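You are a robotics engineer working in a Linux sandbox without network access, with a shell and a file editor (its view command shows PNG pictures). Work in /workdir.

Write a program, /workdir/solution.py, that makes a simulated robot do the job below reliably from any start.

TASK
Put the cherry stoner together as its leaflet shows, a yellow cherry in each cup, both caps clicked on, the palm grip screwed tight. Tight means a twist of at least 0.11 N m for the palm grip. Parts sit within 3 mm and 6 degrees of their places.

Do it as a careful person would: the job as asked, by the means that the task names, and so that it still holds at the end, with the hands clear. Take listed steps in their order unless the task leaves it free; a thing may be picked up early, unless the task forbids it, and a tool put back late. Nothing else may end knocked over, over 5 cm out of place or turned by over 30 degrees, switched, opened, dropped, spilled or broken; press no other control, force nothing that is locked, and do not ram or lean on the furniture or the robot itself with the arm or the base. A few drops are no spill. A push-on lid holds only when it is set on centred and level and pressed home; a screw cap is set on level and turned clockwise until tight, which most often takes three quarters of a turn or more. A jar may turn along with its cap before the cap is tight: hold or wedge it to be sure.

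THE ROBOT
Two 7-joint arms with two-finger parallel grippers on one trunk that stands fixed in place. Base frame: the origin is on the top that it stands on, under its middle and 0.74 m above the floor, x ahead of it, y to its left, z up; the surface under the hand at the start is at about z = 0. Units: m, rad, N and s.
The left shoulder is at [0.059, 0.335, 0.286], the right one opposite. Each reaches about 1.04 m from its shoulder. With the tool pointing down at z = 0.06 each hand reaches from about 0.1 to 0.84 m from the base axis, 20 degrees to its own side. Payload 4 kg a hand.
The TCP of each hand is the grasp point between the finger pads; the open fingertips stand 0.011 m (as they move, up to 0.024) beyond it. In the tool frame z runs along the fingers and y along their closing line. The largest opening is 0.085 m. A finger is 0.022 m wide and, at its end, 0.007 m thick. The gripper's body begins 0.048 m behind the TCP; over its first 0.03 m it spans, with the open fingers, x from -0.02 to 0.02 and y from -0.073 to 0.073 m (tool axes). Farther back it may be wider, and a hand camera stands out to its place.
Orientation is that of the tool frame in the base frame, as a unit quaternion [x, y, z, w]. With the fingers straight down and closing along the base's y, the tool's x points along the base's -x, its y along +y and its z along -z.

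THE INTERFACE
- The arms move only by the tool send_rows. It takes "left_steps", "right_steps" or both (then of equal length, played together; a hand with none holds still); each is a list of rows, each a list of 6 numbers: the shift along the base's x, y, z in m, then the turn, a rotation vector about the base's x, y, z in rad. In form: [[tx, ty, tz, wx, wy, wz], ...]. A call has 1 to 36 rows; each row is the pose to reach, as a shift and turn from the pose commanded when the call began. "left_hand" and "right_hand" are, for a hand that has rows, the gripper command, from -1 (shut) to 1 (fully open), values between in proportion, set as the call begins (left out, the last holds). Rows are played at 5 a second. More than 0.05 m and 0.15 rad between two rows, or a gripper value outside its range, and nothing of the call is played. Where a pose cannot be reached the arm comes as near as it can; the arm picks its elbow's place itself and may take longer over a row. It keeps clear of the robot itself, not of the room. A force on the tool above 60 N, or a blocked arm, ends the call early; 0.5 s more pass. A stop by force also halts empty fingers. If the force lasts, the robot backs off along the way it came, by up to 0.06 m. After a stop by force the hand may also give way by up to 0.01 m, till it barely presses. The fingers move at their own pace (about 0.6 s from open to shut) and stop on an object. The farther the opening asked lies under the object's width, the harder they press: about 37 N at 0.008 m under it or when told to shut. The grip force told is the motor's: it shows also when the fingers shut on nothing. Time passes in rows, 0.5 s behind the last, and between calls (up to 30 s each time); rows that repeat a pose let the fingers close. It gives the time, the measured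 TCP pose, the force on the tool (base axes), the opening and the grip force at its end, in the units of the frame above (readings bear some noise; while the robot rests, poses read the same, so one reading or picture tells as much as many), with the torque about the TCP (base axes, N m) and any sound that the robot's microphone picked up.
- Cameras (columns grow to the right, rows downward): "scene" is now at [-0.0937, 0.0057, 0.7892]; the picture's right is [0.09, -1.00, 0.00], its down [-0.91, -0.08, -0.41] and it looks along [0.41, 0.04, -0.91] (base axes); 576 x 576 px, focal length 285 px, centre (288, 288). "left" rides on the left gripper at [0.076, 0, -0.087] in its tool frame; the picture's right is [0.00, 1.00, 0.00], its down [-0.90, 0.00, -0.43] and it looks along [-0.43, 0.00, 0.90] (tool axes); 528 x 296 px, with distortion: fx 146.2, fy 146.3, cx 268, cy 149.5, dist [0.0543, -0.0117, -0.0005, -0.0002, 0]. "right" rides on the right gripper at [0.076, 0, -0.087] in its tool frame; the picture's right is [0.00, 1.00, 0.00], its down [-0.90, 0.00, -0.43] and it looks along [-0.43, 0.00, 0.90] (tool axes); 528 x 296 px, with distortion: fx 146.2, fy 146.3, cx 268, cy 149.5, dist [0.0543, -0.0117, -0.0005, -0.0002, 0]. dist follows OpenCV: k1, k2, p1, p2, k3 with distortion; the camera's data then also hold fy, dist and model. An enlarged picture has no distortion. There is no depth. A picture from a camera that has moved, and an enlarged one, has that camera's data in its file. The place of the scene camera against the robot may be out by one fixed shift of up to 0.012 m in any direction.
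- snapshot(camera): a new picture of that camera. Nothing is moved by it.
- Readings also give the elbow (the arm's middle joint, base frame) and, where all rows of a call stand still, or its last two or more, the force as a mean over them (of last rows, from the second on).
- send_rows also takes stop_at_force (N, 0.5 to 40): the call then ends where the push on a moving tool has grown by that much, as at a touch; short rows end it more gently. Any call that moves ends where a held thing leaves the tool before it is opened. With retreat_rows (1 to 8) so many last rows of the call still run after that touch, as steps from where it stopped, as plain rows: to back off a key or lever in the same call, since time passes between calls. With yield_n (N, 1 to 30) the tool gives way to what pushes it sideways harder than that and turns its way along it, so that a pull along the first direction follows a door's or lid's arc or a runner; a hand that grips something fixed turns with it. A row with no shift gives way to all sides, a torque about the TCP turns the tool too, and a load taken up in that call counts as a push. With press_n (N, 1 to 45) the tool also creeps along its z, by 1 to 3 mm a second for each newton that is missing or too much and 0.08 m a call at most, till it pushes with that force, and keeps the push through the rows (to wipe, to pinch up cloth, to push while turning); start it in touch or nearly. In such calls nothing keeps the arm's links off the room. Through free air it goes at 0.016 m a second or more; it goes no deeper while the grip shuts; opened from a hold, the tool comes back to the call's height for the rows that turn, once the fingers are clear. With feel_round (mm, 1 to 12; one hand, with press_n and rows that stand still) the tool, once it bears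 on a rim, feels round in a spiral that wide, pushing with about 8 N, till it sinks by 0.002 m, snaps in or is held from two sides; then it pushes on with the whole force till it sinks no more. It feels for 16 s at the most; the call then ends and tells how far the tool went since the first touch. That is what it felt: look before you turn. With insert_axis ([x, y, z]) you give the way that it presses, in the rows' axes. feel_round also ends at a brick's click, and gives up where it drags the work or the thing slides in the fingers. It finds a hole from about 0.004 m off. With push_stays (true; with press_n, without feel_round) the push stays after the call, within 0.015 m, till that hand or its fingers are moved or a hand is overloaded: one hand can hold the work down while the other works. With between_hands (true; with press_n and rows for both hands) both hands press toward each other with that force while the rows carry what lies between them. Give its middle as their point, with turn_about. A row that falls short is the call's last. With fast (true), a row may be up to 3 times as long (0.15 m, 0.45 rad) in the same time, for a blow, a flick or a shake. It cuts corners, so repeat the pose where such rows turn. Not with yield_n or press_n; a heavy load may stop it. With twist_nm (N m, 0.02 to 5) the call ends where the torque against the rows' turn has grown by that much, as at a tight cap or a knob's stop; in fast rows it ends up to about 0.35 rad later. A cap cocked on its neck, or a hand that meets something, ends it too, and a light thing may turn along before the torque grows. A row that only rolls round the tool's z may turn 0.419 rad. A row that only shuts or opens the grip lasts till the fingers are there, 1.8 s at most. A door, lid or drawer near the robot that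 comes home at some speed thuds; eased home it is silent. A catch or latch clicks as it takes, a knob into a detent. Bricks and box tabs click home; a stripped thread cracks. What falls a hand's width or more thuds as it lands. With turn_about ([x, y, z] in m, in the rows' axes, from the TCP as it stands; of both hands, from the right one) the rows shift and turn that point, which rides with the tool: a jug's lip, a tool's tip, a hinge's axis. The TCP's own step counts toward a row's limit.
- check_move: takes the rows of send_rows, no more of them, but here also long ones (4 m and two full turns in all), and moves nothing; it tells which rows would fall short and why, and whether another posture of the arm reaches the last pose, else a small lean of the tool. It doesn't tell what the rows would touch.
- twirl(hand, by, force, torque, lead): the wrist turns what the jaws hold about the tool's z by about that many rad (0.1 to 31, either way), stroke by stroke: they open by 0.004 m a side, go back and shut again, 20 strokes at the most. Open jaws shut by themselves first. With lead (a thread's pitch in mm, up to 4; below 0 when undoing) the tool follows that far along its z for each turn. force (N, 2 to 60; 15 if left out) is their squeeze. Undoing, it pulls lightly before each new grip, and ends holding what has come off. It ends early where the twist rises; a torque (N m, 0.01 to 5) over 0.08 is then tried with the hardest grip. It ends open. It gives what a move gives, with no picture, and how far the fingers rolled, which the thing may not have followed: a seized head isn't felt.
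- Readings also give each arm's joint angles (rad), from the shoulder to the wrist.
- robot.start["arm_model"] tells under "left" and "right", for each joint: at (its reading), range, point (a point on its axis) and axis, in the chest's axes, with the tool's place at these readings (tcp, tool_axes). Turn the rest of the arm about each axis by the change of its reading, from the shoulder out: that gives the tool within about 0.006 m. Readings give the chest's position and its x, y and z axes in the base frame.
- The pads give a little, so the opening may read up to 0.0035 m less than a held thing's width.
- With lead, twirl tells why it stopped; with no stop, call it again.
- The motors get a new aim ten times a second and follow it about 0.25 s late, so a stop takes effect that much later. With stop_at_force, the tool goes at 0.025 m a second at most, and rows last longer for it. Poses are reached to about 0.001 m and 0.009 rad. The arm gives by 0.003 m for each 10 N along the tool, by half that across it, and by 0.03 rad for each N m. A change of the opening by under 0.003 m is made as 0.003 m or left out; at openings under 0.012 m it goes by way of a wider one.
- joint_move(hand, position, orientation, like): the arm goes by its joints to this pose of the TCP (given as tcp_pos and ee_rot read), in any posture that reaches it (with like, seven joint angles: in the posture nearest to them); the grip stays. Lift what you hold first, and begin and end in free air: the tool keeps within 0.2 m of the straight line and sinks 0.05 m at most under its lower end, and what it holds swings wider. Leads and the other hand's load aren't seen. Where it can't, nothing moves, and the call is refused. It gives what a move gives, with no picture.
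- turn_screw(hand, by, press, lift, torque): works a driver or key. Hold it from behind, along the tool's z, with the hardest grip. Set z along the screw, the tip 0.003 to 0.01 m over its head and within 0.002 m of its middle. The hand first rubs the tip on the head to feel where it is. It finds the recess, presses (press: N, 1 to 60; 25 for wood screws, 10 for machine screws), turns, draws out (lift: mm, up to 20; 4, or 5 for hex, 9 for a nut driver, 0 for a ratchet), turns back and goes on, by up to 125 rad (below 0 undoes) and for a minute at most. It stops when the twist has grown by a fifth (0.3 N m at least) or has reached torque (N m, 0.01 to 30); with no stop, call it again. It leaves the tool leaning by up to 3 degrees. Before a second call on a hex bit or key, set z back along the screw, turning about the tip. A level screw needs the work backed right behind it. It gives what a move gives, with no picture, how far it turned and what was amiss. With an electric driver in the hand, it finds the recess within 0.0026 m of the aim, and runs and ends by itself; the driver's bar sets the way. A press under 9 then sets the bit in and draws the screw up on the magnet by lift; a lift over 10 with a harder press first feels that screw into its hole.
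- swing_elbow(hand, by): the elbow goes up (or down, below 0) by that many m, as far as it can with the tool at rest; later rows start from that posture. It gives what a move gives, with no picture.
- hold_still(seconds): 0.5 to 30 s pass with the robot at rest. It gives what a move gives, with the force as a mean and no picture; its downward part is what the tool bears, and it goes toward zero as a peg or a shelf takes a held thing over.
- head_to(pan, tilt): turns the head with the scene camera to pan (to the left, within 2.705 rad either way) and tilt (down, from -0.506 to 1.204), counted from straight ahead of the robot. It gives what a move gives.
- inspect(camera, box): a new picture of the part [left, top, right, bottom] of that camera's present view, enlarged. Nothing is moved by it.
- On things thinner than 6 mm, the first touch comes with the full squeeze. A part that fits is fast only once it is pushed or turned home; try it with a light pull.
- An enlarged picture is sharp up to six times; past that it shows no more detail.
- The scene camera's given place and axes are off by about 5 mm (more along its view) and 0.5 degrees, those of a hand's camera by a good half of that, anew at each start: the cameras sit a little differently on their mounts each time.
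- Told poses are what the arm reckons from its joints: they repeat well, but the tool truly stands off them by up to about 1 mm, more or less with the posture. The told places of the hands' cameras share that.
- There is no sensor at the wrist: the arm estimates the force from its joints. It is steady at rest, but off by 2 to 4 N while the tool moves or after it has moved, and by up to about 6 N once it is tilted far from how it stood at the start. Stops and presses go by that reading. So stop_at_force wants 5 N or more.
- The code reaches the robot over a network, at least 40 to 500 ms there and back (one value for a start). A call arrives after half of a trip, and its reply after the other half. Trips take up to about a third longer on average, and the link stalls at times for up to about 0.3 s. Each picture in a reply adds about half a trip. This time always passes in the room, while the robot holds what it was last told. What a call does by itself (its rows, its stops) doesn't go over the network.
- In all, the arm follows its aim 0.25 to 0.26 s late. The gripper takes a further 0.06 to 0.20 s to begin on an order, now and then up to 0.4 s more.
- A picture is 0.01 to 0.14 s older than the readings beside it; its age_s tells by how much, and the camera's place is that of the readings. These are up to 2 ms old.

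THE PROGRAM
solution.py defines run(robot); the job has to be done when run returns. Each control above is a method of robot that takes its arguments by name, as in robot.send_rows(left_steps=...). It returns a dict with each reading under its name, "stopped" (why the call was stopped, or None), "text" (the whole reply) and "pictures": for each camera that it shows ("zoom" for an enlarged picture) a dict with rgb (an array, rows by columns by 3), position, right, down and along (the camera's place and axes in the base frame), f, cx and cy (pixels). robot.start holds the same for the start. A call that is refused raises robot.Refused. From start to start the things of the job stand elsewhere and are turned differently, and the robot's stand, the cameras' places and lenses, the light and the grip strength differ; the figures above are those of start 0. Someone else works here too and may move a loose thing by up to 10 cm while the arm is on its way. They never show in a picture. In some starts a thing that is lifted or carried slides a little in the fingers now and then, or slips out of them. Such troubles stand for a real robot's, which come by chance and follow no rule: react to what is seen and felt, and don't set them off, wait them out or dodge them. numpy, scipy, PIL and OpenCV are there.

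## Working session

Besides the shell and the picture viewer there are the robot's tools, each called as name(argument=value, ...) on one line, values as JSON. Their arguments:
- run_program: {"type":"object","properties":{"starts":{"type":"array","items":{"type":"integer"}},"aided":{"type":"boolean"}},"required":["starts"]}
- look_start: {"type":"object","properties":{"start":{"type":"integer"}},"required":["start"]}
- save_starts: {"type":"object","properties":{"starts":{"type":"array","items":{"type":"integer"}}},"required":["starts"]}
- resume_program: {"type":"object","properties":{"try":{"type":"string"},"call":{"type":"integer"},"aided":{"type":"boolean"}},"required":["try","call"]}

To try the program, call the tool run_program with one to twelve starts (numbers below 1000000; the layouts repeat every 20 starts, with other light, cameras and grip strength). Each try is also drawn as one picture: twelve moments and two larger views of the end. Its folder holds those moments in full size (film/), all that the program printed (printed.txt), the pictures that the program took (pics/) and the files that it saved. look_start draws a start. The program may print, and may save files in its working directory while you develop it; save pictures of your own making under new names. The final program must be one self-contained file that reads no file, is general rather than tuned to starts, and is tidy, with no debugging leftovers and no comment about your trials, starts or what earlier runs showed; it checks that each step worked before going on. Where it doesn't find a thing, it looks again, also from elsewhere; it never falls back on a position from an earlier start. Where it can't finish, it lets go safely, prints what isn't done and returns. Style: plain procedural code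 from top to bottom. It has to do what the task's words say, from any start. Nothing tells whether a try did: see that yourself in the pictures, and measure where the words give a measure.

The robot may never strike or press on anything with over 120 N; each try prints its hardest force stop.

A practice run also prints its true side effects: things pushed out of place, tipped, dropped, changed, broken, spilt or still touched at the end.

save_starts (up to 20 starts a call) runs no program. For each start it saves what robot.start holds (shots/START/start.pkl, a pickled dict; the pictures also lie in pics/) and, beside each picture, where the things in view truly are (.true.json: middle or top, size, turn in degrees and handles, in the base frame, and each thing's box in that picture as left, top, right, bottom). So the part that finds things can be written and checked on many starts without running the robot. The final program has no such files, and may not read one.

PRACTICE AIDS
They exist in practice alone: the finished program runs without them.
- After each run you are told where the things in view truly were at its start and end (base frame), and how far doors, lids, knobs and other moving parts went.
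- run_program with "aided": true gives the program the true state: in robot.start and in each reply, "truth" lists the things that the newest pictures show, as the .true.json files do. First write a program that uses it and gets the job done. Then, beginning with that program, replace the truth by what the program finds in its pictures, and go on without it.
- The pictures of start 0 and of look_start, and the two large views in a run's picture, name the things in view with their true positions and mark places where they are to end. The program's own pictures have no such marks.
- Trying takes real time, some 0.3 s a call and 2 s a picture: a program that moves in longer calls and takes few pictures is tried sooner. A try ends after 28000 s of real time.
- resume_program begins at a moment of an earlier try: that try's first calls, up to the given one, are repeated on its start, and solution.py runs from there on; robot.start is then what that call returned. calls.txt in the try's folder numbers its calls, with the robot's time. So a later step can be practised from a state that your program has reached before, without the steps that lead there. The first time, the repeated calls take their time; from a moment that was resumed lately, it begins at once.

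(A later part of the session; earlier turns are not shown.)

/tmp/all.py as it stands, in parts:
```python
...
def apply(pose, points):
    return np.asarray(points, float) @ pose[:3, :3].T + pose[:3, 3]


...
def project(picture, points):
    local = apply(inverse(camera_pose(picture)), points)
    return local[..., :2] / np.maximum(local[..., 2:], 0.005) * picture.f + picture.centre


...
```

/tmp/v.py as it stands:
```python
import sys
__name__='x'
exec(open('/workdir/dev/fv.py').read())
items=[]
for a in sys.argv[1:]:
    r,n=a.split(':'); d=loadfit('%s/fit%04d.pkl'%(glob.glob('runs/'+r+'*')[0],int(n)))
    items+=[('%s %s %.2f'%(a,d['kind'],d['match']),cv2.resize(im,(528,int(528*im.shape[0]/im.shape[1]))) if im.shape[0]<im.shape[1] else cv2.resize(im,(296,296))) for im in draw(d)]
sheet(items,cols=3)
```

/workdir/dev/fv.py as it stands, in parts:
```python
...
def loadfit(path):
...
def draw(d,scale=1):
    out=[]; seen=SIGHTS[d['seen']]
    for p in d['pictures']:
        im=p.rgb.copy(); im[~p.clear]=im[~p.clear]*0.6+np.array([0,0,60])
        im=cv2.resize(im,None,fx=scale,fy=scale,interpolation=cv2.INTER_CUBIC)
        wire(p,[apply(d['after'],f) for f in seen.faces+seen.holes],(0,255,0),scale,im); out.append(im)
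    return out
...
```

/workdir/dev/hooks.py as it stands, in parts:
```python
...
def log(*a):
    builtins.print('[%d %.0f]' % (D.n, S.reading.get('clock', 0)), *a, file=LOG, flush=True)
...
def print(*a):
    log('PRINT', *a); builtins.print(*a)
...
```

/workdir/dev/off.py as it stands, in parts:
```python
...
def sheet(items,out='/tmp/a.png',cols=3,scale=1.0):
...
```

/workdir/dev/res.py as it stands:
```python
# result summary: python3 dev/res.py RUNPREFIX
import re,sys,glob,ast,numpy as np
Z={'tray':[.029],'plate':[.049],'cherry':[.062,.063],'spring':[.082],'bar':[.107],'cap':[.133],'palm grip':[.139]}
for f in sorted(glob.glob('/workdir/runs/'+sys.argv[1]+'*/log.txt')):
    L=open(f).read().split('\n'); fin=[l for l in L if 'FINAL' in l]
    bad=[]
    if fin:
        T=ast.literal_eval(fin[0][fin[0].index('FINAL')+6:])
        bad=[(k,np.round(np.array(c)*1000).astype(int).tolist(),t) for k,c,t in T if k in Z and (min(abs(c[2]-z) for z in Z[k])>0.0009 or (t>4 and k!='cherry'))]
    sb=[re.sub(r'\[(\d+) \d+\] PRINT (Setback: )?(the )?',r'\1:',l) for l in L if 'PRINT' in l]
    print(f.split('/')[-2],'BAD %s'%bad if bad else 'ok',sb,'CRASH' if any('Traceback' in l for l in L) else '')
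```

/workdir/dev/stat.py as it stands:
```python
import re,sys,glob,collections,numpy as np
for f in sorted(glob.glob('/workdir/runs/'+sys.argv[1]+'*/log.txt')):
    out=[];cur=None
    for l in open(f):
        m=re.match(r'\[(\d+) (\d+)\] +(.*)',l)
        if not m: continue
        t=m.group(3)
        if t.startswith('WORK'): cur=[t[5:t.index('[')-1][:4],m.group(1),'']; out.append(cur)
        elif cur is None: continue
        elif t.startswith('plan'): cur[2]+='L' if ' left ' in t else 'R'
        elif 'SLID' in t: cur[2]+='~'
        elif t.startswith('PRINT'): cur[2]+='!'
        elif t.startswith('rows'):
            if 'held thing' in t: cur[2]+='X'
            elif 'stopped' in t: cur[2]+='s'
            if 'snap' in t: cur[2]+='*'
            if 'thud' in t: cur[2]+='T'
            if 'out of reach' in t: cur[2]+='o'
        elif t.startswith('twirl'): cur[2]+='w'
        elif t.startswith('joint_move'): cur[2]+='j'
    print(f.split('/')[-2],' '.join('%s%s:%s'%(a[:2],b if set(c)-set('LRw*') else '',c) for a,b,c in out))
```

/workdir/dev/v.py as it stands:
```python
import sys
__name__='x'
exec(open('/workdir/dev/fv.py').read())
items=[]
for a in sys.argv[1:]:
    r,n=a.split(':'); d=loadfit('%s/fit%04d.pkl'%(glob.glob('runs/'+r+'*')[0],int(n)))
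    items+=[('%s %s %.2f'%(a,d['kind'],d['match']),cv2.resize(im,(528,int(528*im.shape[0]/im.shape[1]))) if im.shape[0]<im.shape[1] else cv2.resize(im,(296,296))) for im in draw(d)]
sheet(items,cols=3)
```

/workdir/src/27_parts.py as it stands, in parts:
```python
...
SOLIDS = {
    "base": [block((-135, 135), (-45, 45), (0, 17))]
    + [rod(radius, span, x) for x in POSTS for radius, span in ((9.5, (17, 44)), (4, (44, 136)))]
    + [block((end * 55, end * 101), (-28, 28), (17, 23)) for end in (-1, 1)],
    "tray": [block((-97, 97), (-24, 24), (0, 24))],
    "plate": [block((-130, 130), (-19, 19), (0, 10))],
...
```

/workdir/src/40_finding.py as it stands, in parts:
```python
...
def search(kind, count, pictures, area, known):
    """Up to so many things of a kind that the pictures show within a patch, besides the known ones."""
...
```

```bash
cd /workdir; python3 dev/res.py 023 | cut -c1-330; python3 dev/stat.py 023 | cut -c1-220; cat > dev/lg.sh <<'EOF'
#!/bin/sh
# dev/lg.sh RUN from to
awk -v a=$2 -v b=$3 '{n=substr($1,2)+0} n>=a && n<=b' /workdir/runs/$1*/log.txt | sed "s/'stopped': 'stopped in r..: //; s/, 'stopped in row.*//; s/the force on the tool changed/FORCE/; s/   */ /g; s/3.141592653589793/pi/; s/-0\.0\b/0/g" | cut -c1-${4:-170}
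EOF
chmod +x dev/lg.sh
```

```text
023_start60 ok ['66:tray met something above its seat.'] 
023_start61 ok ['266:spring is not properly in the fingers.', '394:bar is not properly in the fingers.'] 
023_start62 ok [] 
023_start63 ok ['58:tray is not where it was.', '398:cap cannot be made out in the fingers.'] 
023_start64 ok ['84:fingers met something on their way to the plate.', '274:cherry is not in its seat.'] 
023_start65 BAD [('cherry', [370, -38, 66], 60), ('cherry', [380, -7, 66], 68), ('cherry', [359, -70, 66], 74), ('cherry', [408, 90, 66], 67), ('bar', [260, -21, 93], 8), ('cap', [512, -379, 10], 0), ('cap', [287, -342, 10], 0), ('palm grip', [313, -254, 17], 0)] ['350:bar met something above its seat.', '440:no cherry can be fo
023_start66 ok ['223:cherry cannot be made out in the fingers.', '417:palm grip is not properly in the fingers.'] 
023_start67 ok ['333:spring does not go into its seat.'] 
023_start68 ok [] 
023_start69 ok ['191:cherry cannot be made out in the fingers.', '310:spring is not properly in the fingers.'] 
023_start70 ok [] 
023_start71 ok [] 
023_start60 tr48:L~s!s tr:L pl:R pl:L pl:R ch:R ch:L ch:R ch:R ch:R ch:L sp:L sp344:Lss ba:R ca413:Rs* ca432:Ls* pa:Lwww
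023_start61 tr:L pl:R pl:R ch:L ch:R ch:R ch:R ch:R ch:R sp:R sp257:RXT! sp317:Lssss~ssss ba382:LX! ba:R ca475:Lss* ca496:Lssss* pa530:Lsswww
023_start62 tr:L pl:L ch:L ch:L ch:L ch:R ch:L ch:R sp:L sp:R ba265:R~~~~~s~ ca:L* ca351:Ls* pa:Lwww
023_start63 tr48:L! tr:L pl:R pl:R ch:L ch:R ch:R ch:R ch:R ch:R sp:R sp:R ba336:R~~ ca367:Rs* ca386:L! ca:R* pa480:Lswww
023_start64 tr:L pl75:Rs! pl:R ch:L ch:L ch:L ch:L ch:L ch255:L! sp:R sp:L ba:L ca:L* ca:L* pa:Rwww
023_start65 tr:L pl:R pl:R ch:R ch:L ch:L ch:R ch:L ch:R sp230:L~ss sp:L ba295:L~~sss~~s~s!X ch440:! ch526:! ch612:! ch698:! ch784:! ch870:! ch956:!
023_start66 tr:L pl:L pl:R ch:L ch:L ch:R ch:L ch:L ch214:L! ch:L sp:R sp:L ba339:L~ ca:R* ca:R* pa410:RX! pa:Rwww
023_start67 tr48:L~s pl:R ch:L ch:L ch:L ch:L ch:R ch:R sp210:L~~ssssssssss~ssss!XT sp:L sp409:L~~ss ba:L ca474:Rs* ca494:Lsss* pa529:Lsswww
023_start68 tr:L pl:L pl:R ch:L ch:R ch:R ch:R ch:L ch:R sp:R sp257:Lss ba:R ca:L* ca347:Lss* pa:R pa:Rwww
023_start69 tr:L pl:L ch:R ch:L ch:R ch:R ch181:L! ch:L ch:L sp:R sp302:RX! sp:R ba:L ca415:Lsss* ca:L* pa:Lwww
023_start70 tr:L pl:R pl:R ch:L ch:L ch:R ch:R ch:L ch:L sp:R sp:L ba:L ca:R* ca:R* pa352:Lsssswwwj
023_start71 tr48:L~ pl:L pl:L ch:L ch:R ch:R ch:R ch:R ch:R sp:L sp254:L~ ba278:R~~ ca:L* ca:L* pa:Lwww
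```

```bash
cd /workdir && dev/lg.sh 023_start65 295 356 150 | grep -v "feel to"
```

```text
[295 482] in_place True spring match 0.79 moved [-0.7, -0.2, -0.2] turned [0.0, 0.0, 0] (2 pics to #158)
[295 482] WORK bar [0.0, 0.0, 80.0]
[296 486] rows left 16 hand=-0.01 -> [356.5, -20.2, 211.2] gap 42.4 F [-1.2, -0.4, -0.9] 
[298 486] confirm base match 0.96 moved [-1.3, -0.2, 0.0] turned [0.0, 0.0, -0.2] (2 pics to #160)
[298 486] plan bar left cost 0.31 (0, 0, 0) gap 42.0 from [446.6, 57.5, 8.7] to [356.4, -19.9, 131.5]
[299 489] rows left 8 hand=-0.01 -> [445.8, 57.2, 130.1] gap 42.4 F [-2.2, -1.2, 1.3] 
[301 489] confirm bar match 0.97 moved [-0.1, 0.5, 1.1] turned [0.0, 0, -0.1] (2 pics to #162)
[302 493] rows left 3 stop=8.0 -> [446.0, 58.1, 59.8] gap 42.4 F [0.0, -0.1, 0.9] 
[304 493] confirm bar match 0.95 moved [0.2, 0, 0.2] turned [0, 0.0, 0.1] (2 pics to #164)
[305 495] rows left 1 hand=-1.0 -> [446.8, 57.8, 60.4] gap 24.0 F [1.3, -0.1, 1.0] 
[306 498] rows left 2 stop=15 -> [446.6, 57.9, 130.4] gap 24.0 F [-0.8, 0.0, -2.3] 
[307 500] rows left 7 -> [354.6, -20.4, 181.5] gap 24.0 F [-2.7, 0.8, -2.8] 
[310 500] load SLID bar match 0.88 moved [-0.9, 0, -5.1] turned [-0.2, 0, 0.0] (3 pics to #167) 
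[311 500] confirm base match 0.92 moved [-3.7, 0.1, 0] turned [0.0, 0, -0.3] (1 pics to #168)
[312 502] rows left 2 stop=8.0 -> [355.0, -20.5, 170.8] gap 24.0 F [-1.5, 0.4, -3.0] 
[315 502] load bar match 0.88 moved [-1.2, -0.2, 0.3] turned [0.1, 0.0, 0.0] (3 pics to #171) 
[316 506] rows left 13 stop=6.0 -> [355.5, -20.5, 152.9] gap 24.0 F [-0.8, 0.5, 0.4] 
[319 506] load SLID bar match 0.90 moved [-1.0, 0, -0.1] turned [3.1, 0.0, 0.0] (3 pics to #174) 
[320 508] rows left 1 stop=15 -> [354.4, -19.9, 174.3] gap 24.0 F [-2.5, 0.0, -2.5] 
[323 508] load bar match 0.89 moved [-1.1, -0.2, 0.4] turned [0.1, 0, 0.0] (3 pics to #177) 
[324 510] rows left 2 stop=8.0 -> [354.9, -17.4, 171.3] gap 24.0 F [-2.1, 0.4, -1.5] 
[327 510] load bar match 0.89 moved [-1.3, -0.2, 0.4] turned [0.1, 0, 0] (3 pics to #180) 
[328 513] rows left 13 stop=6.0 -> [355.6, -18.1, 159.5] gap 24.0 F [-1.7, -1.8, -1.6] {FORCE '
[331 513] load bar match 0.90 moved [-0.9, -0.3, 0.0] turned [0.1, 0.0, 0.0] (3 pics to #183) 
[332 515] rows left 1 stop=8 -> [355.3, -19.2, 150.0] gap 24.0 F [-1.4, -3.6, -2.6] {FORCE '
[333 517] rows left 1 stop=15 -> [351.6, -15.4, 157.8] gap 24.0 F [-1.4, -4.5, -14.3] {FORCE '
[336 517] load SLID bar match 0.87 moved [-1.4, -0.4, 0.5] turned [8.8, -0.1, -0.1] (3 pics to #186) 
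[337 519] rows left 3 stop=8.0 -> [354.9, -17.5, 168.9] gap 24.0 F [-0.5, -0.1, -16.7] 
[340 519] load SLID bar match 0.89 moved [-1.1, 0.4, -1.5] turned [6.2, 0, 0.0] (3 pics to #189) 
[341 521] rows left 1 stop=8.0 -> [355.2, -15.0, 169.9] gap 24.0 F [-0.9, 0.2, -18.5] 
[342 524] rows left 13 stop=6.0 -> [356.6, -19.0, 159.0] gap 24.0 F [-1.1, -0.5, -6.5] {FORCE '
[345 524] load SLID bar match 0.89 moved [-1.6, -1.1, -0.7] turned [8.6, 0.0, 0.0] (3 pics to #192) 
[346 526] rows left 1 stop=15 -> [354.8, -18.1, 169.6] gap 24.0 F [-2.1, 0.3, -19.5] 
[349 526] load bar match 0.84 moved [-1.2, -0.4, 0.3] turned [0.3, 0.0, 0] (3 pics to #195) 
[350 528] rows left 3 stop=8.0 -> [353.9, -10.0, 181.3] gap 24.3 F [-1.1, 0.9, -14.6] {FORCE '
[350 528] PRINT Setback: the bar met something above its seat.
[351 530] rows left 7 -> [432.6, 54.1, 190.1] gap 0.0 F [0.5, -0.1, 0.5] {the held thing left the tool; '
[352 531] rows left 1 hand=-0.22 -> [432.7, 54.1, 190.0] gap 32.8 F [0.5, -0.3, 0.6] 
[353 534] rows left 2 stop=8.0 -> [433.1, 85.9, 252.4] gap 32.8 F [-2.1, -1.3, 0.5] 
[354 539] rows left 17 hand=1.0 -> [444.7, 600.1, 330.0] gap 85.1 F [-2.0, -0.5, -0.4] 
[355 540] rows left 2 hand=1.0 -> [444.8, 600.1, 330.1] gap 85.1 F [-1.7, 0.0, -0.7] 
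[355 540] rows right 2 hand=1.0 -> [444.7, -599.9, 330.1] gap 84.8 F [-0.8, 0.6, 1.0] 
[356 541] rows left 2 hand=1.0 -> [444.8, 600.1, 330.1] gap 85.1 F [-1.7, 0.0, -0.7] 
[356 541] rows right 2 hand=1.0 -> [444.7, -599.9, 330.0] gap 84.8 F [-0.8, 0.5, 1.0] 
```

```bash
cd /workdir && python3 dev/v.py 023_start65:298 023_start65:315 023_start65:319 023_start65:331; grep -n "confirm base\|calibrate" runs/023_start65/log.txt | cut -c1-120
```

```text
17:[48 31] calibrate (np.float64(0.15159382480572187), 1813) 4.2s
21:[51 65]   confirm base match 0.93 moved [-0.5, 0.3, 0.0] turned [0.0, 0.0, -0.1] (2 pics to #42)
33:[66 92]   confirm base match 0.83 moved [-1.8, 1.3, -0.0] turned [0.0, -0.0, -0.0] (1 pics to #50)
63:[97 152]   confirm base match 0.94 moved [0.5, -0.1, 0.0] turned [-0.0, 0.0, -0.1] (2 pics to #63)
74:[111 166]   confirm base match 0.84 moved [-3.2, 0.3, -0.0] turned [0.0, -0.0, -0.1] (1 pics to #71)
97:[137 207]   confirm base match 0.90 moved [0.5, 0.3, -0.0] turned [0.0, -0.0, -0.1] (2 pics to #85)
119:[156 244]   confirm base match 0.85 moved [-0.8, -0.3, 0.0] turned [0.0, 0.0, -0.1] (2 pics to #92)
138:[172 268]   confirm base match 0.85 moved [-0.8, 0.0, 0.0] turned [0.0, 0.0, -0.1] (2 pics to #99)
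158:[189 303]   confirm base match 0.87 moved [0.5, -0.4, 0.0] turned [-0.0, 0.0, -0.1] (2 pics to #106)
178:[206 339]   confirm base match 0.96 moved [-0.5, -0.1, -0.0] turned [-0.0, -0.0, -0.1] (2 pics to #113)
199:[224 378]   confirm base match 0.94 moved [0.5, 0.1, -0.0] turned [-0.0, -0.0, -0.2] (2 pics to #120)
219:[243 417]   confirm base match 0.96 moved [-1.0, -0.4, 0.0] turned [0.0, -0.0, 0.2] (2 pics to #129)
255:[284 468]   confirm base match 0.97 moved [-0.8, -0.1, 0.0] turned [-0.0, -0.0, -0.2] (2 pics to #152)
267:[298 486]   confirm base match 0.96 moved [-1.3, -0.2, 0.0] turned [0.0, 0.0, -0.2] (2 pics to #160)
277:[311 500]   confirm base match 0.92 moved [-3.7, 0.1, -0.0] turned [0.0, -0.0, -0.3] (1 pics to #168)
346:[440 608]   confirm base match 0.92 moved [-0.2, 0.0, -1.8] turned [0.0, -0.0, 0.0] (72 pics to #267)
375:[488 662]   confirm base match 0.89 moved [-0.1, -0.0, -1.6] turned [0.0, -0.0, -0.1] (40 pics to #307)
394:[526 698]   confirm base match 0.92 moved [0.1, 0.1, -1.6] turned [0.0, -0.0, 0.0] (72 pics to #339)
419:[574 743]   confirm base match 0.90 moved [-0.2, -0.3, -1.8] turned [0.0, -0.0, -0.1] (40 pics to #379)
438:[612 782]   confirm base match 0.92 moved [0.1, 0.2, -1.8] turned [0.0, -0.0, 0.1] (72 pics to #411)
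463:[660 830]   confirm base match 0.89 moved [-0.0, -0.1, -1.9] turned [0.0, -0.0, -0.0] (40 pics to #451)
482:[698 868]   confirm base match 0.92 moved [0.2, 0.2, -1.8] turned [0.0, -0.0, 0.1] (72 pics to #483)
507:[746 919]   confirm base match 0.90 moved [-0.1, -0.2, -1.8] turned [0.0, -0.0, -0.1] (40 pics to #523)
526:[784 956]   confirm base match 0.92 moved [0.1, 0.1, -2.0] turned [0.0, -0.0, 0.1] (72 pics to #555)
551:[832 1001]   confirm base match 0.90 moved [-0.2, -0.1, -1.9] turned [0.0, -0.0, -0.1] (40 pics to #595)
570:[870 1036]   confirm base match 0.92 moved [0.2, 0.2, -1.9] turned [0.0, -0.0, 0.1] (72 pics to #627)
595:[918 1090]   confirm base match 0.90 moved [-0.3, -0.2, -2.2] turned [0.0, -0.0, -0.1] (40 pics to #667)
614:[956 1125]   confirm base match 0.92 moved [0.3, 0.2, -1.9] turned [0.0, -0.0, 0.1] (72 pics to #699)
```

View /tmp/a.png

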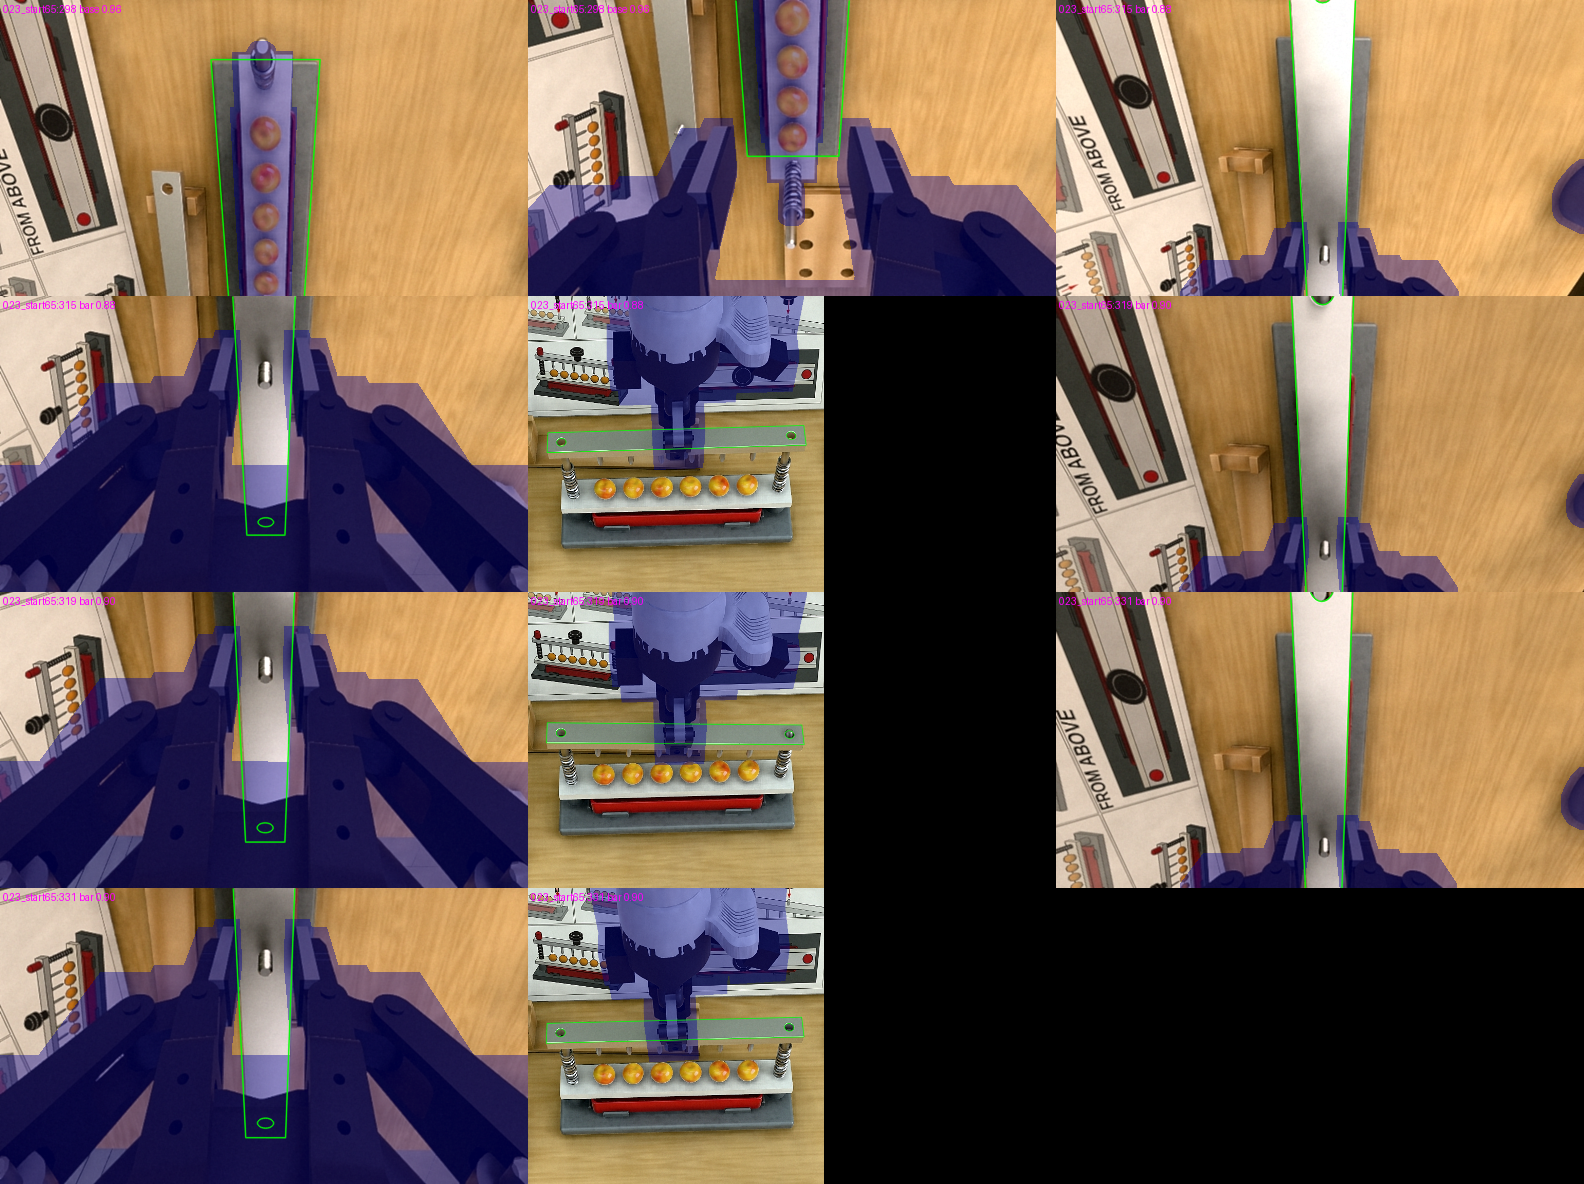

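```bash
cd /workdir && cat > dev/ins.py <<'EOF'
import re,sys,glob,ast,numpy as np
for f in sorted(sum([glob.glob('/workdir/runs/'+a+'*/log.txt') for a in sys.argv[1:]],[])):
    L=open(f).read().split('\n'); kind=None; out=[]; fin=[l for l in L if 'FINAL' in l]
    stock=[l for l in L if 'stock missing' in l]
    if not fin or not stock: continue
    T=ast.literal_eval(fin[0][fin[0].index('FINAL')+6:]); P=[np.array(c)*1000 for k,c,t in T if k=='plate']
    if not P: continue
    ep=None
    for l in L:
        m=re.search(r'WORK (\w+)',l)
        if m: kind=m.group(1); ep=None
        m=re.search(r'plan (plate|bar) (\w+) cost \S+ \((\S+), (\S+),',l)
        if m and m.group(1)==kind: ep=dict(hand=m.group(2)[0],along=m.group(3),lean=m.group(4),feels=[],slid='',end=None,kind=kind); out.append(ep)
        if ep is None: continue
        m=re.search(r'feel to (\[.*\])',l)
        if m: ep['feels'].append(np.array(eval(m.group(1))))
        if 'SLID' in l: ep['slid']+='~' if not ep['feels'] else 't'
        m=re.search(r'rows.*hand=(\S+).*-> (\[[^]]*\])',l)
        if m and ep['feels'] and ep['end'] is None: ep['end']=np.array(eval(m.group(2)))
    print(f.split('/')[-2],' | '.join('%s %s a%s l%s n%d%s aim-true %s end-aim %s'%(e['kind'][0],e['hand'],e['along'],e['lean'],len(e['feels']),e['slid'],(e['feels'][0]-P[0])[:2].round(1),(e['end']-e['feels'][0])[:2].round(1)) for e in out if e['feels'] and e['end'] is not None))
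EOF
python3 dev/ins.py 019 021 022 023
```

```text
019_start41 p r a0 l0 n1 aim-true [-0.9 -0.6] end-aim [-0.3 -0.2] | b l a0 l0 n1 aim-true [0.6 1.5] end-aim [-0.5 -0.1]
019_start42 p r a0 l0 n1 aim-true [-0.4  0.1] end-aim [0.5 0.3] | b r a0 l0 n1 aim-true [-0.8  0.9] end-aim [ 0.3 -0.4]
019_start43 p r a16 l0 n1 aim-true [  0.3 -15.4] end-aim [ 0.  -0.2] | b r a0 l0 n1~~ aim-true [0.1 1.1] end-aim [0.1 0.2]
019_start44 p r a0 l0 n1 aim-true [-0.1 -0.6] end-aim [0.1 0.1] | b l a-32 l0 n1 aim-true [-0.4 16.3] end-aim [ 0.8 -0.2]
019_start45 p r a0 l0 n1 aim-true [ 0.8 -1. ] end-aim [0.6 0.3] | b l a0 l0 n1 aim-true [ 1.2 -0.1] end-aim [ 0.  -0.4]
019_start50 p r a0 l0 n1 aim-true [-0.3  1.2] end-aim [ 0.4 -0.2] | b l a0 l0 n1 aim-true [1.3 2.5] end-aim [0.2 0. ]
019_start56 p l a0 l0 n1 aim-true [0.1 2. ] end-aim [0.  0.2] | b l a32 l0 n1 aim-true [ -1.1 -14.3] end-aim [0.3 0. ]
019_start58 p l a0 l0 n1 aim-true [-0.4 -0.3] end-aim [ 0.  -0.1] | b r a32 l0 n1 aim-true [ -0.1 -16. ] end-aim [0.1 0.2]
021_start42 p r a0 l0 n1 aim-true [-0.5  0.8] end-aim [ 0.  -0.2] | b r a0 l0 n1 aim-true [-0.9  0.8] end-aim [0.4 0.5]
021_start47 p r a0 l0 n1 aim-true [-1.2  0.1] end-aim [ 0.3 -0.5] | b l a0 l0 n1 aim-true [0.6 0.9] end-aim [-0.1 -0.7]
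021_start49 p l a0 l0 n1 aim-true [ 0.4 -1.1] end-aim [0. 0.] | b l a0 l0 n1 aim-true [ 0.  -1.5] end-aim [0.  0.2]
021_start52 p r a0 l0 n5t aim-true [1.6 0.2] end-aim [-2.3  0.6] | b r a0 l0 n1 aim-true [1.6 1. ] end-aim [0.  0.4]
021_start53 p r a0 l0 n1 aim-true [-0.2  0.6] end-aim [-0.1 -0.3] | b l a0 l0 n1 aim-true [0.1 1.8] end-aim [ 0.9 -0.3]
021_start54 p r a0 l0 n1 aim-true [-0.4  0.1] end-aim [-0.3  0.2] | b r a0 l0 n1 aim-true [-0.6 -0.2] end-aim [ 0.  -0.2]
022_start42 p r a0 l0 n1 aim-true [-0.7  0.5] end-aim [0. 0.] | b r a0 l0 n1 aim-true [-0.7 -0.3] end-aim [ 0.3 -0.2]
022_start47 p r a0 l0 n3t aim-true [-1.5 -0.8] end-aim [-0.4  0.1] | b l a0 l0 n1 aim-true [ 0.8 -0.2] end-aim [ 0.2 -0.3]
022_start49 p l a0 l0 n1 aim-true [-0.1 -1.3] end-aim [-0.3  0.2] | b l a0 l0 n1 aim-true [ 0.2 -1.1] end-aim [0.2 0.2]
022_start52 p r a0 l0 n1 aim-true [-0.4  0.1] end-aim [ 0.2 -0.1] | b r a0 l0 n1~ aim-true [-0.7 -0.1] end-aim [0.  0.4]
022_start53 p r a0 l0 n1 aim-true [-0.2  0.6] end-aim [-0.3  0.3] | b l a0 l0 n1 aim-true [-0.2  1.8] end-aim [ 0.3 -0.6]
022_start54 p r a0 l0 n1 aim-true [-0.5 -0.1] end-aim [0.3 0.2] | b r a0 l0 n1 aim-true [-0.4 -0.1] end-aim [0.1 0.1]
023_start60 p r a16 l0 n1 aim-true [  0.8 -15.1] end-aim [ 0.  -0.2] | b r a0 l0 n1 aim-true [0.7 0.5] end-aim [ 0.3 -0.5]
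023_start61 p r a0 l0 n1 aim-true [ 0.4 -0.6] end-aim [0.3 0.1] | b r a0 l0 n1 aim-true [ 0.5 -0.6] end-aim [0.4 0.2]
023_start62 p l a0 l0 n1 aim-true [ 0.4 -0.1] end-aim [ 0.1 -0.4] | b r a0 l0 n4~ttttt aim-true [-1.   1.3] end-aim [2.5 0.1]
023_start63 p r a16 l0 n1 aim-true [  1.  -16.8] end-aim [0.  0.1] | b r a0 l0 n1~~ aim-true [ 0.7 -0.3] end-aim [-0.1  0. ]
023_start64 p r a0 l0 n1 aim-true [-0.7 -0.8] end-aim [0.4 0. ] | b l a-32 l0 n1 aim-true [-0.8 15.2] end-aim [-0.1  0.3]
023_start65 p r a0 l0 n1 aim-true [-15.1 -27.4] end-aim [ 0.4 -0.5] | b l a0 l0 n3~tttt aim-true [-16.9 -27.3] end-aim [77.6 74.4]
023_start66 p r a0 l24 n1 aim-true [ 0.6 -8.4] end-aim [-0.2  0.2] | b l a0 l0 n1~ aim-true [-0.5 -2. ] end-aim [ 0.3 -0.4]
023_start67 p r a0 l0 n1 aim-true [ 0.7 -1.5] end-aim [-0.3  0. ] | b l a0 l0 n1 aim-true [-1.  -0.4] end-aim [-0.1  0.1]
023_start68 p r a26 l0 n1 aim-true [  0.3 -25.7] end-aim [ 0.  -0.4] | b r a0 l0 n1 aim-true [-0.1  1.3] end-aim [-0.7 -0.3]
023_start69 p l a0 l0 n1 aim-true [-0.3  2.1] end-aim [-0.4 -0.3] | b l a0 l0 n1 aim-true [-0.4  1.9] end-aim [-0.9 -0.6]
023_start70 p r a0 l0 n1 aim-true [-0.6  0.3] end-aim [ 0.1 -0.5] | b l a0 l0 n1 aim-true [1.  1.7] end-aim [-0.1 -0.1]
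023_start71 p l a26 l12 n1 aim-true [-0.7 28.4] end-aim [0.4 0.4] | b r a0 l0 n1~~ aim-true [-2.3  0.8] end-aim [0.2 0.2]
```

```bash
cd /workdir && grep FINAL runs/023_start62/log.txt | cut -c1-300; dev/lg.sh 023_start62 265 325 150 | grep -v "feel to" | grep "load\|stop=6\|stop=8 \|base\|stop=15" | cut -c1-125; echo; dev/lg.sh 022_start47 60 120 150 | grep -A30 "WORK plate" | grep "load\|stop=6\|stop=8 \|base\|stop=15" | cut -c1-165; grep -h calibrate runs/023*/log.txt | cut -c20-42 | tr '\n' ' '
```

```text
[395 716] FINAL [('tray', [0.358, -0.02, 0.029], 0), ('plate', [0.358, -0.02, 0.049], 0), ('cherry', [0.358, -0.004, 0.063], 7), ('cherry', [0.358, -0.1, 0.062], 7), ('cherry', [0.358, 0.06, 0.063], 31), ('cherry', [0.358, -0.068, 0.063], 3), ('cherry', [0.358, -0.036, 0.063], 3), ('cherry', [0.358,
[268 430] confirm base match 0.96 moved [-0.5, 1.2, 0] turned [0.0, 0.0, 0.1] (2 pics to #145)
[276 441] rows right 2 stop=15 -> [452.1, -65.7, 131.3] gap 24.0 F [-0.5, -0.9, -3.6] 
[280 443] load bar match 0.86 moved [-1.9, 0.3, 1.9] turned [-0.2, 0, 0.0] (3 pics to #152) 
[281 443] confirm base match 0.91 moved [-3.1, 0.3, 0] turned [0.0, 0, 0.1] (1 pics to #153)
[285 445] load SLID bar match 0.56 moved [-1.9, 0.4, 3.2] turned [-0.1, 0, 0.0] (3 pics to #156) 
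[287 449] rows right 13 stop=6.0 -> [357.3, -18.7, 143.7] gap 24.0 F [0.9, -1.0, -3.4] 
[290 449] load SLID bar match 0.80 moved [-0.2, -0.3, -3.4] turned [-0.1, 0, 0.0] (3 pics to #159) 
[291 452] rows right 1 stop=15 -> [356.4, -18.2, 170.3] gap 24.0 F [-0.4, -0.1, -4.3] 
[294 452] load bar match 0.64 moved [-1.7, 0.1, 2.9] turned [0.2, 0.0, 0] (3 pics to #162) 
[298 453] load SLID bar match 0.58 moved [-2.0, 0.2, 4.0] turned [0.2, 0.0, 0] (3 pics to #165) 
[300 457] rows right 13 stop=6.0 -> [357.6, -20.0, 143.5] gap 24.0 F [-0.2, 0.3, -2.4] 
[303 457] load SLID bar match 0.79 moved [-0.5, -0.1, -4.4] turned [-0.1, 0, 0.0] (3 pics to #168) 
[304 460] rows right 1 stop=15 -> [356.6, -20.5, 169.7] gap 24.0 F [-0.6, -0.1, -3.4] 
[307 460] load SLID bar match 0.69 moved [-2.0, 0.4, 3.6] turned [0.2, 0.0, 0] (3 pics to #171) 
[311 461] load bar match 0.56 moved [-2.0, -0.2, 0.2] turned [0.0, 0.0, 0] (3 pics to #174) 
[312 464] rows right 13 stop=6.0 -> [356.9, -16.6, 157.2] gap 24.0 F [-0.3, -0.7, -2.6] {FORCE '
[313 464] rows right 1 stop=15 -> [357.0, -16.4, 167.2] gap 24.0 F [-0.2, -0.1, -3.9] 
[316 464] load bar match 0.57 moved [-2.2, -0.2, 0.1] turned [0.1, 0.0, 0] (3 pics to #177) 
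[320 466] load SLID bar match 0.81 moved [-0.5, -0.3, -3.4] turned [-0.1, 0.0, 0.0] (3 pics to #180) 
[322 470] rows right 13 stop=6.0 -> [358.6, -18.7, 147.4] gap 24.0 F [-2.8, 0.4, -2.3] 
[325 470] load bar match 0.80 moved [-0.1, -0.3, -0.1] turned [0, 0.0, 0.0] (3 pics to #183) 

[81 109] confirm base match 0.94 moved [-1.3, 0, 0.0] turned [0, 0.0, -0.1] (2 pics to #58)
[90 122] rows right 2 stop=15 -> [251.1, -19.6, 94.7] gap 38.0 F [-0.1, 0.1, -2.1] 
[95 124] load plate match 0.88 moved [-0.6, 1.0, 0.5] turned [0.2, 0, 0] (3 pics to #65) TRUE-belief [0.7, -0.5, 0.0] tilt 0 dyaw 0.5
[96 124] confirm base match 0.92 moved [-0.5, 0.8, 0] turned [0, 0, 0.1] (1 pics to #66)
[101 126] load plate match 0.84 moved [-0.4, 0.9, 0.5] turned [0.3, 0, 0] (3 pics to #69) TRUE-belief [0.7, 0.0, 0.2] tilt 0 dyaw 0.5
[102 130] rows right 13 stop=6.0 -> [355.5, -19.0, 151.5] gap 38.0 F [0.0, 0.6, 2.4] 
[106 130] load SLID plate match 0.90 moved [-0.3, 0.6, 0.2] turned [-3.5, 0.0, 0] (3 pics to #72) TRUE-belief [0.5, -1.2, -0.9] tilt 4 dyaw 0.5
[107 132] rows right 1 stop=15 -> [355.8, -19.5, 171.3] gap 38.0 F [0.3, -1.1, -2.0] 
[111 132] load plate match 0.87 moved [-0.5, 0.2, 0.3] turned [-0.1, 0.0, 0] (3 pics to #75) TRUE-belief [0.2, -0.9, -0.7] tilt 4 dyaw 0.5
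[116 134] load plate match 0.89 moved [-0.7, 0.1, 0.3] turned [-0.1, 0.0, 0] (3 pics to #78) TRUE-belief [0.6, -0.7, 0.2] tilt 0 dyaw 0.5
[117 138] rows right 13 stop=6.0 -> [355.4, -23.2, 160.1] gap 38.0 F [0.4, -1.0, 0.6] {FORCE '
[118 139] rows right 1 stop=15 -> [355.3, -23.8, 172.4] gap 38.0 F [0.8, -0.8, -1.1] 
np.float64(0.1465569305 np.float64(0.1996744657 np.float64(0.1604153817 np.float64(0.2043162689 np.float64(0.1279994815 np.float64(0.1515938248 np.float64(0.1483731054 np.float64(0.1558175580 np.float64(0.1483006173 np.float64(0.1251924780 np.float64(0.1521302949 np.float64(0.1705750050 
```

```bash
cd /workdir && cat > /tmp/v2.py <<'EOF'
import sys
__name__='x'
exec(open('/workdir/dev/fv.py').read())
items=[]
for a in sys.argv[1:]:
    r,n=a.split(':'); d=loadfit('%s/fit%04d.pkl'%(glob.glob('runs/'+r+'*')[0],int(n)))
    for p,im in zip(d['pictures'],draw(d,2)):
        if p.camera=='scene':
            uv=project(p,apply(d['after'],SOLIDS[d['kind']][0]))*2; c=uv.mean(0).astype(int); items.append((a,im[max(c[1]-150,0):c[1]+200,20:1132]))
        elif p is d['pictures'][0]: items.append((a,im[:350,:]))
sheet(items,cols=2,scale=0.75)
EOF
python3 /tmp/v2.py 023_start62:285 023_start62:290 023_start62:298
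```

```text
(no output)
```

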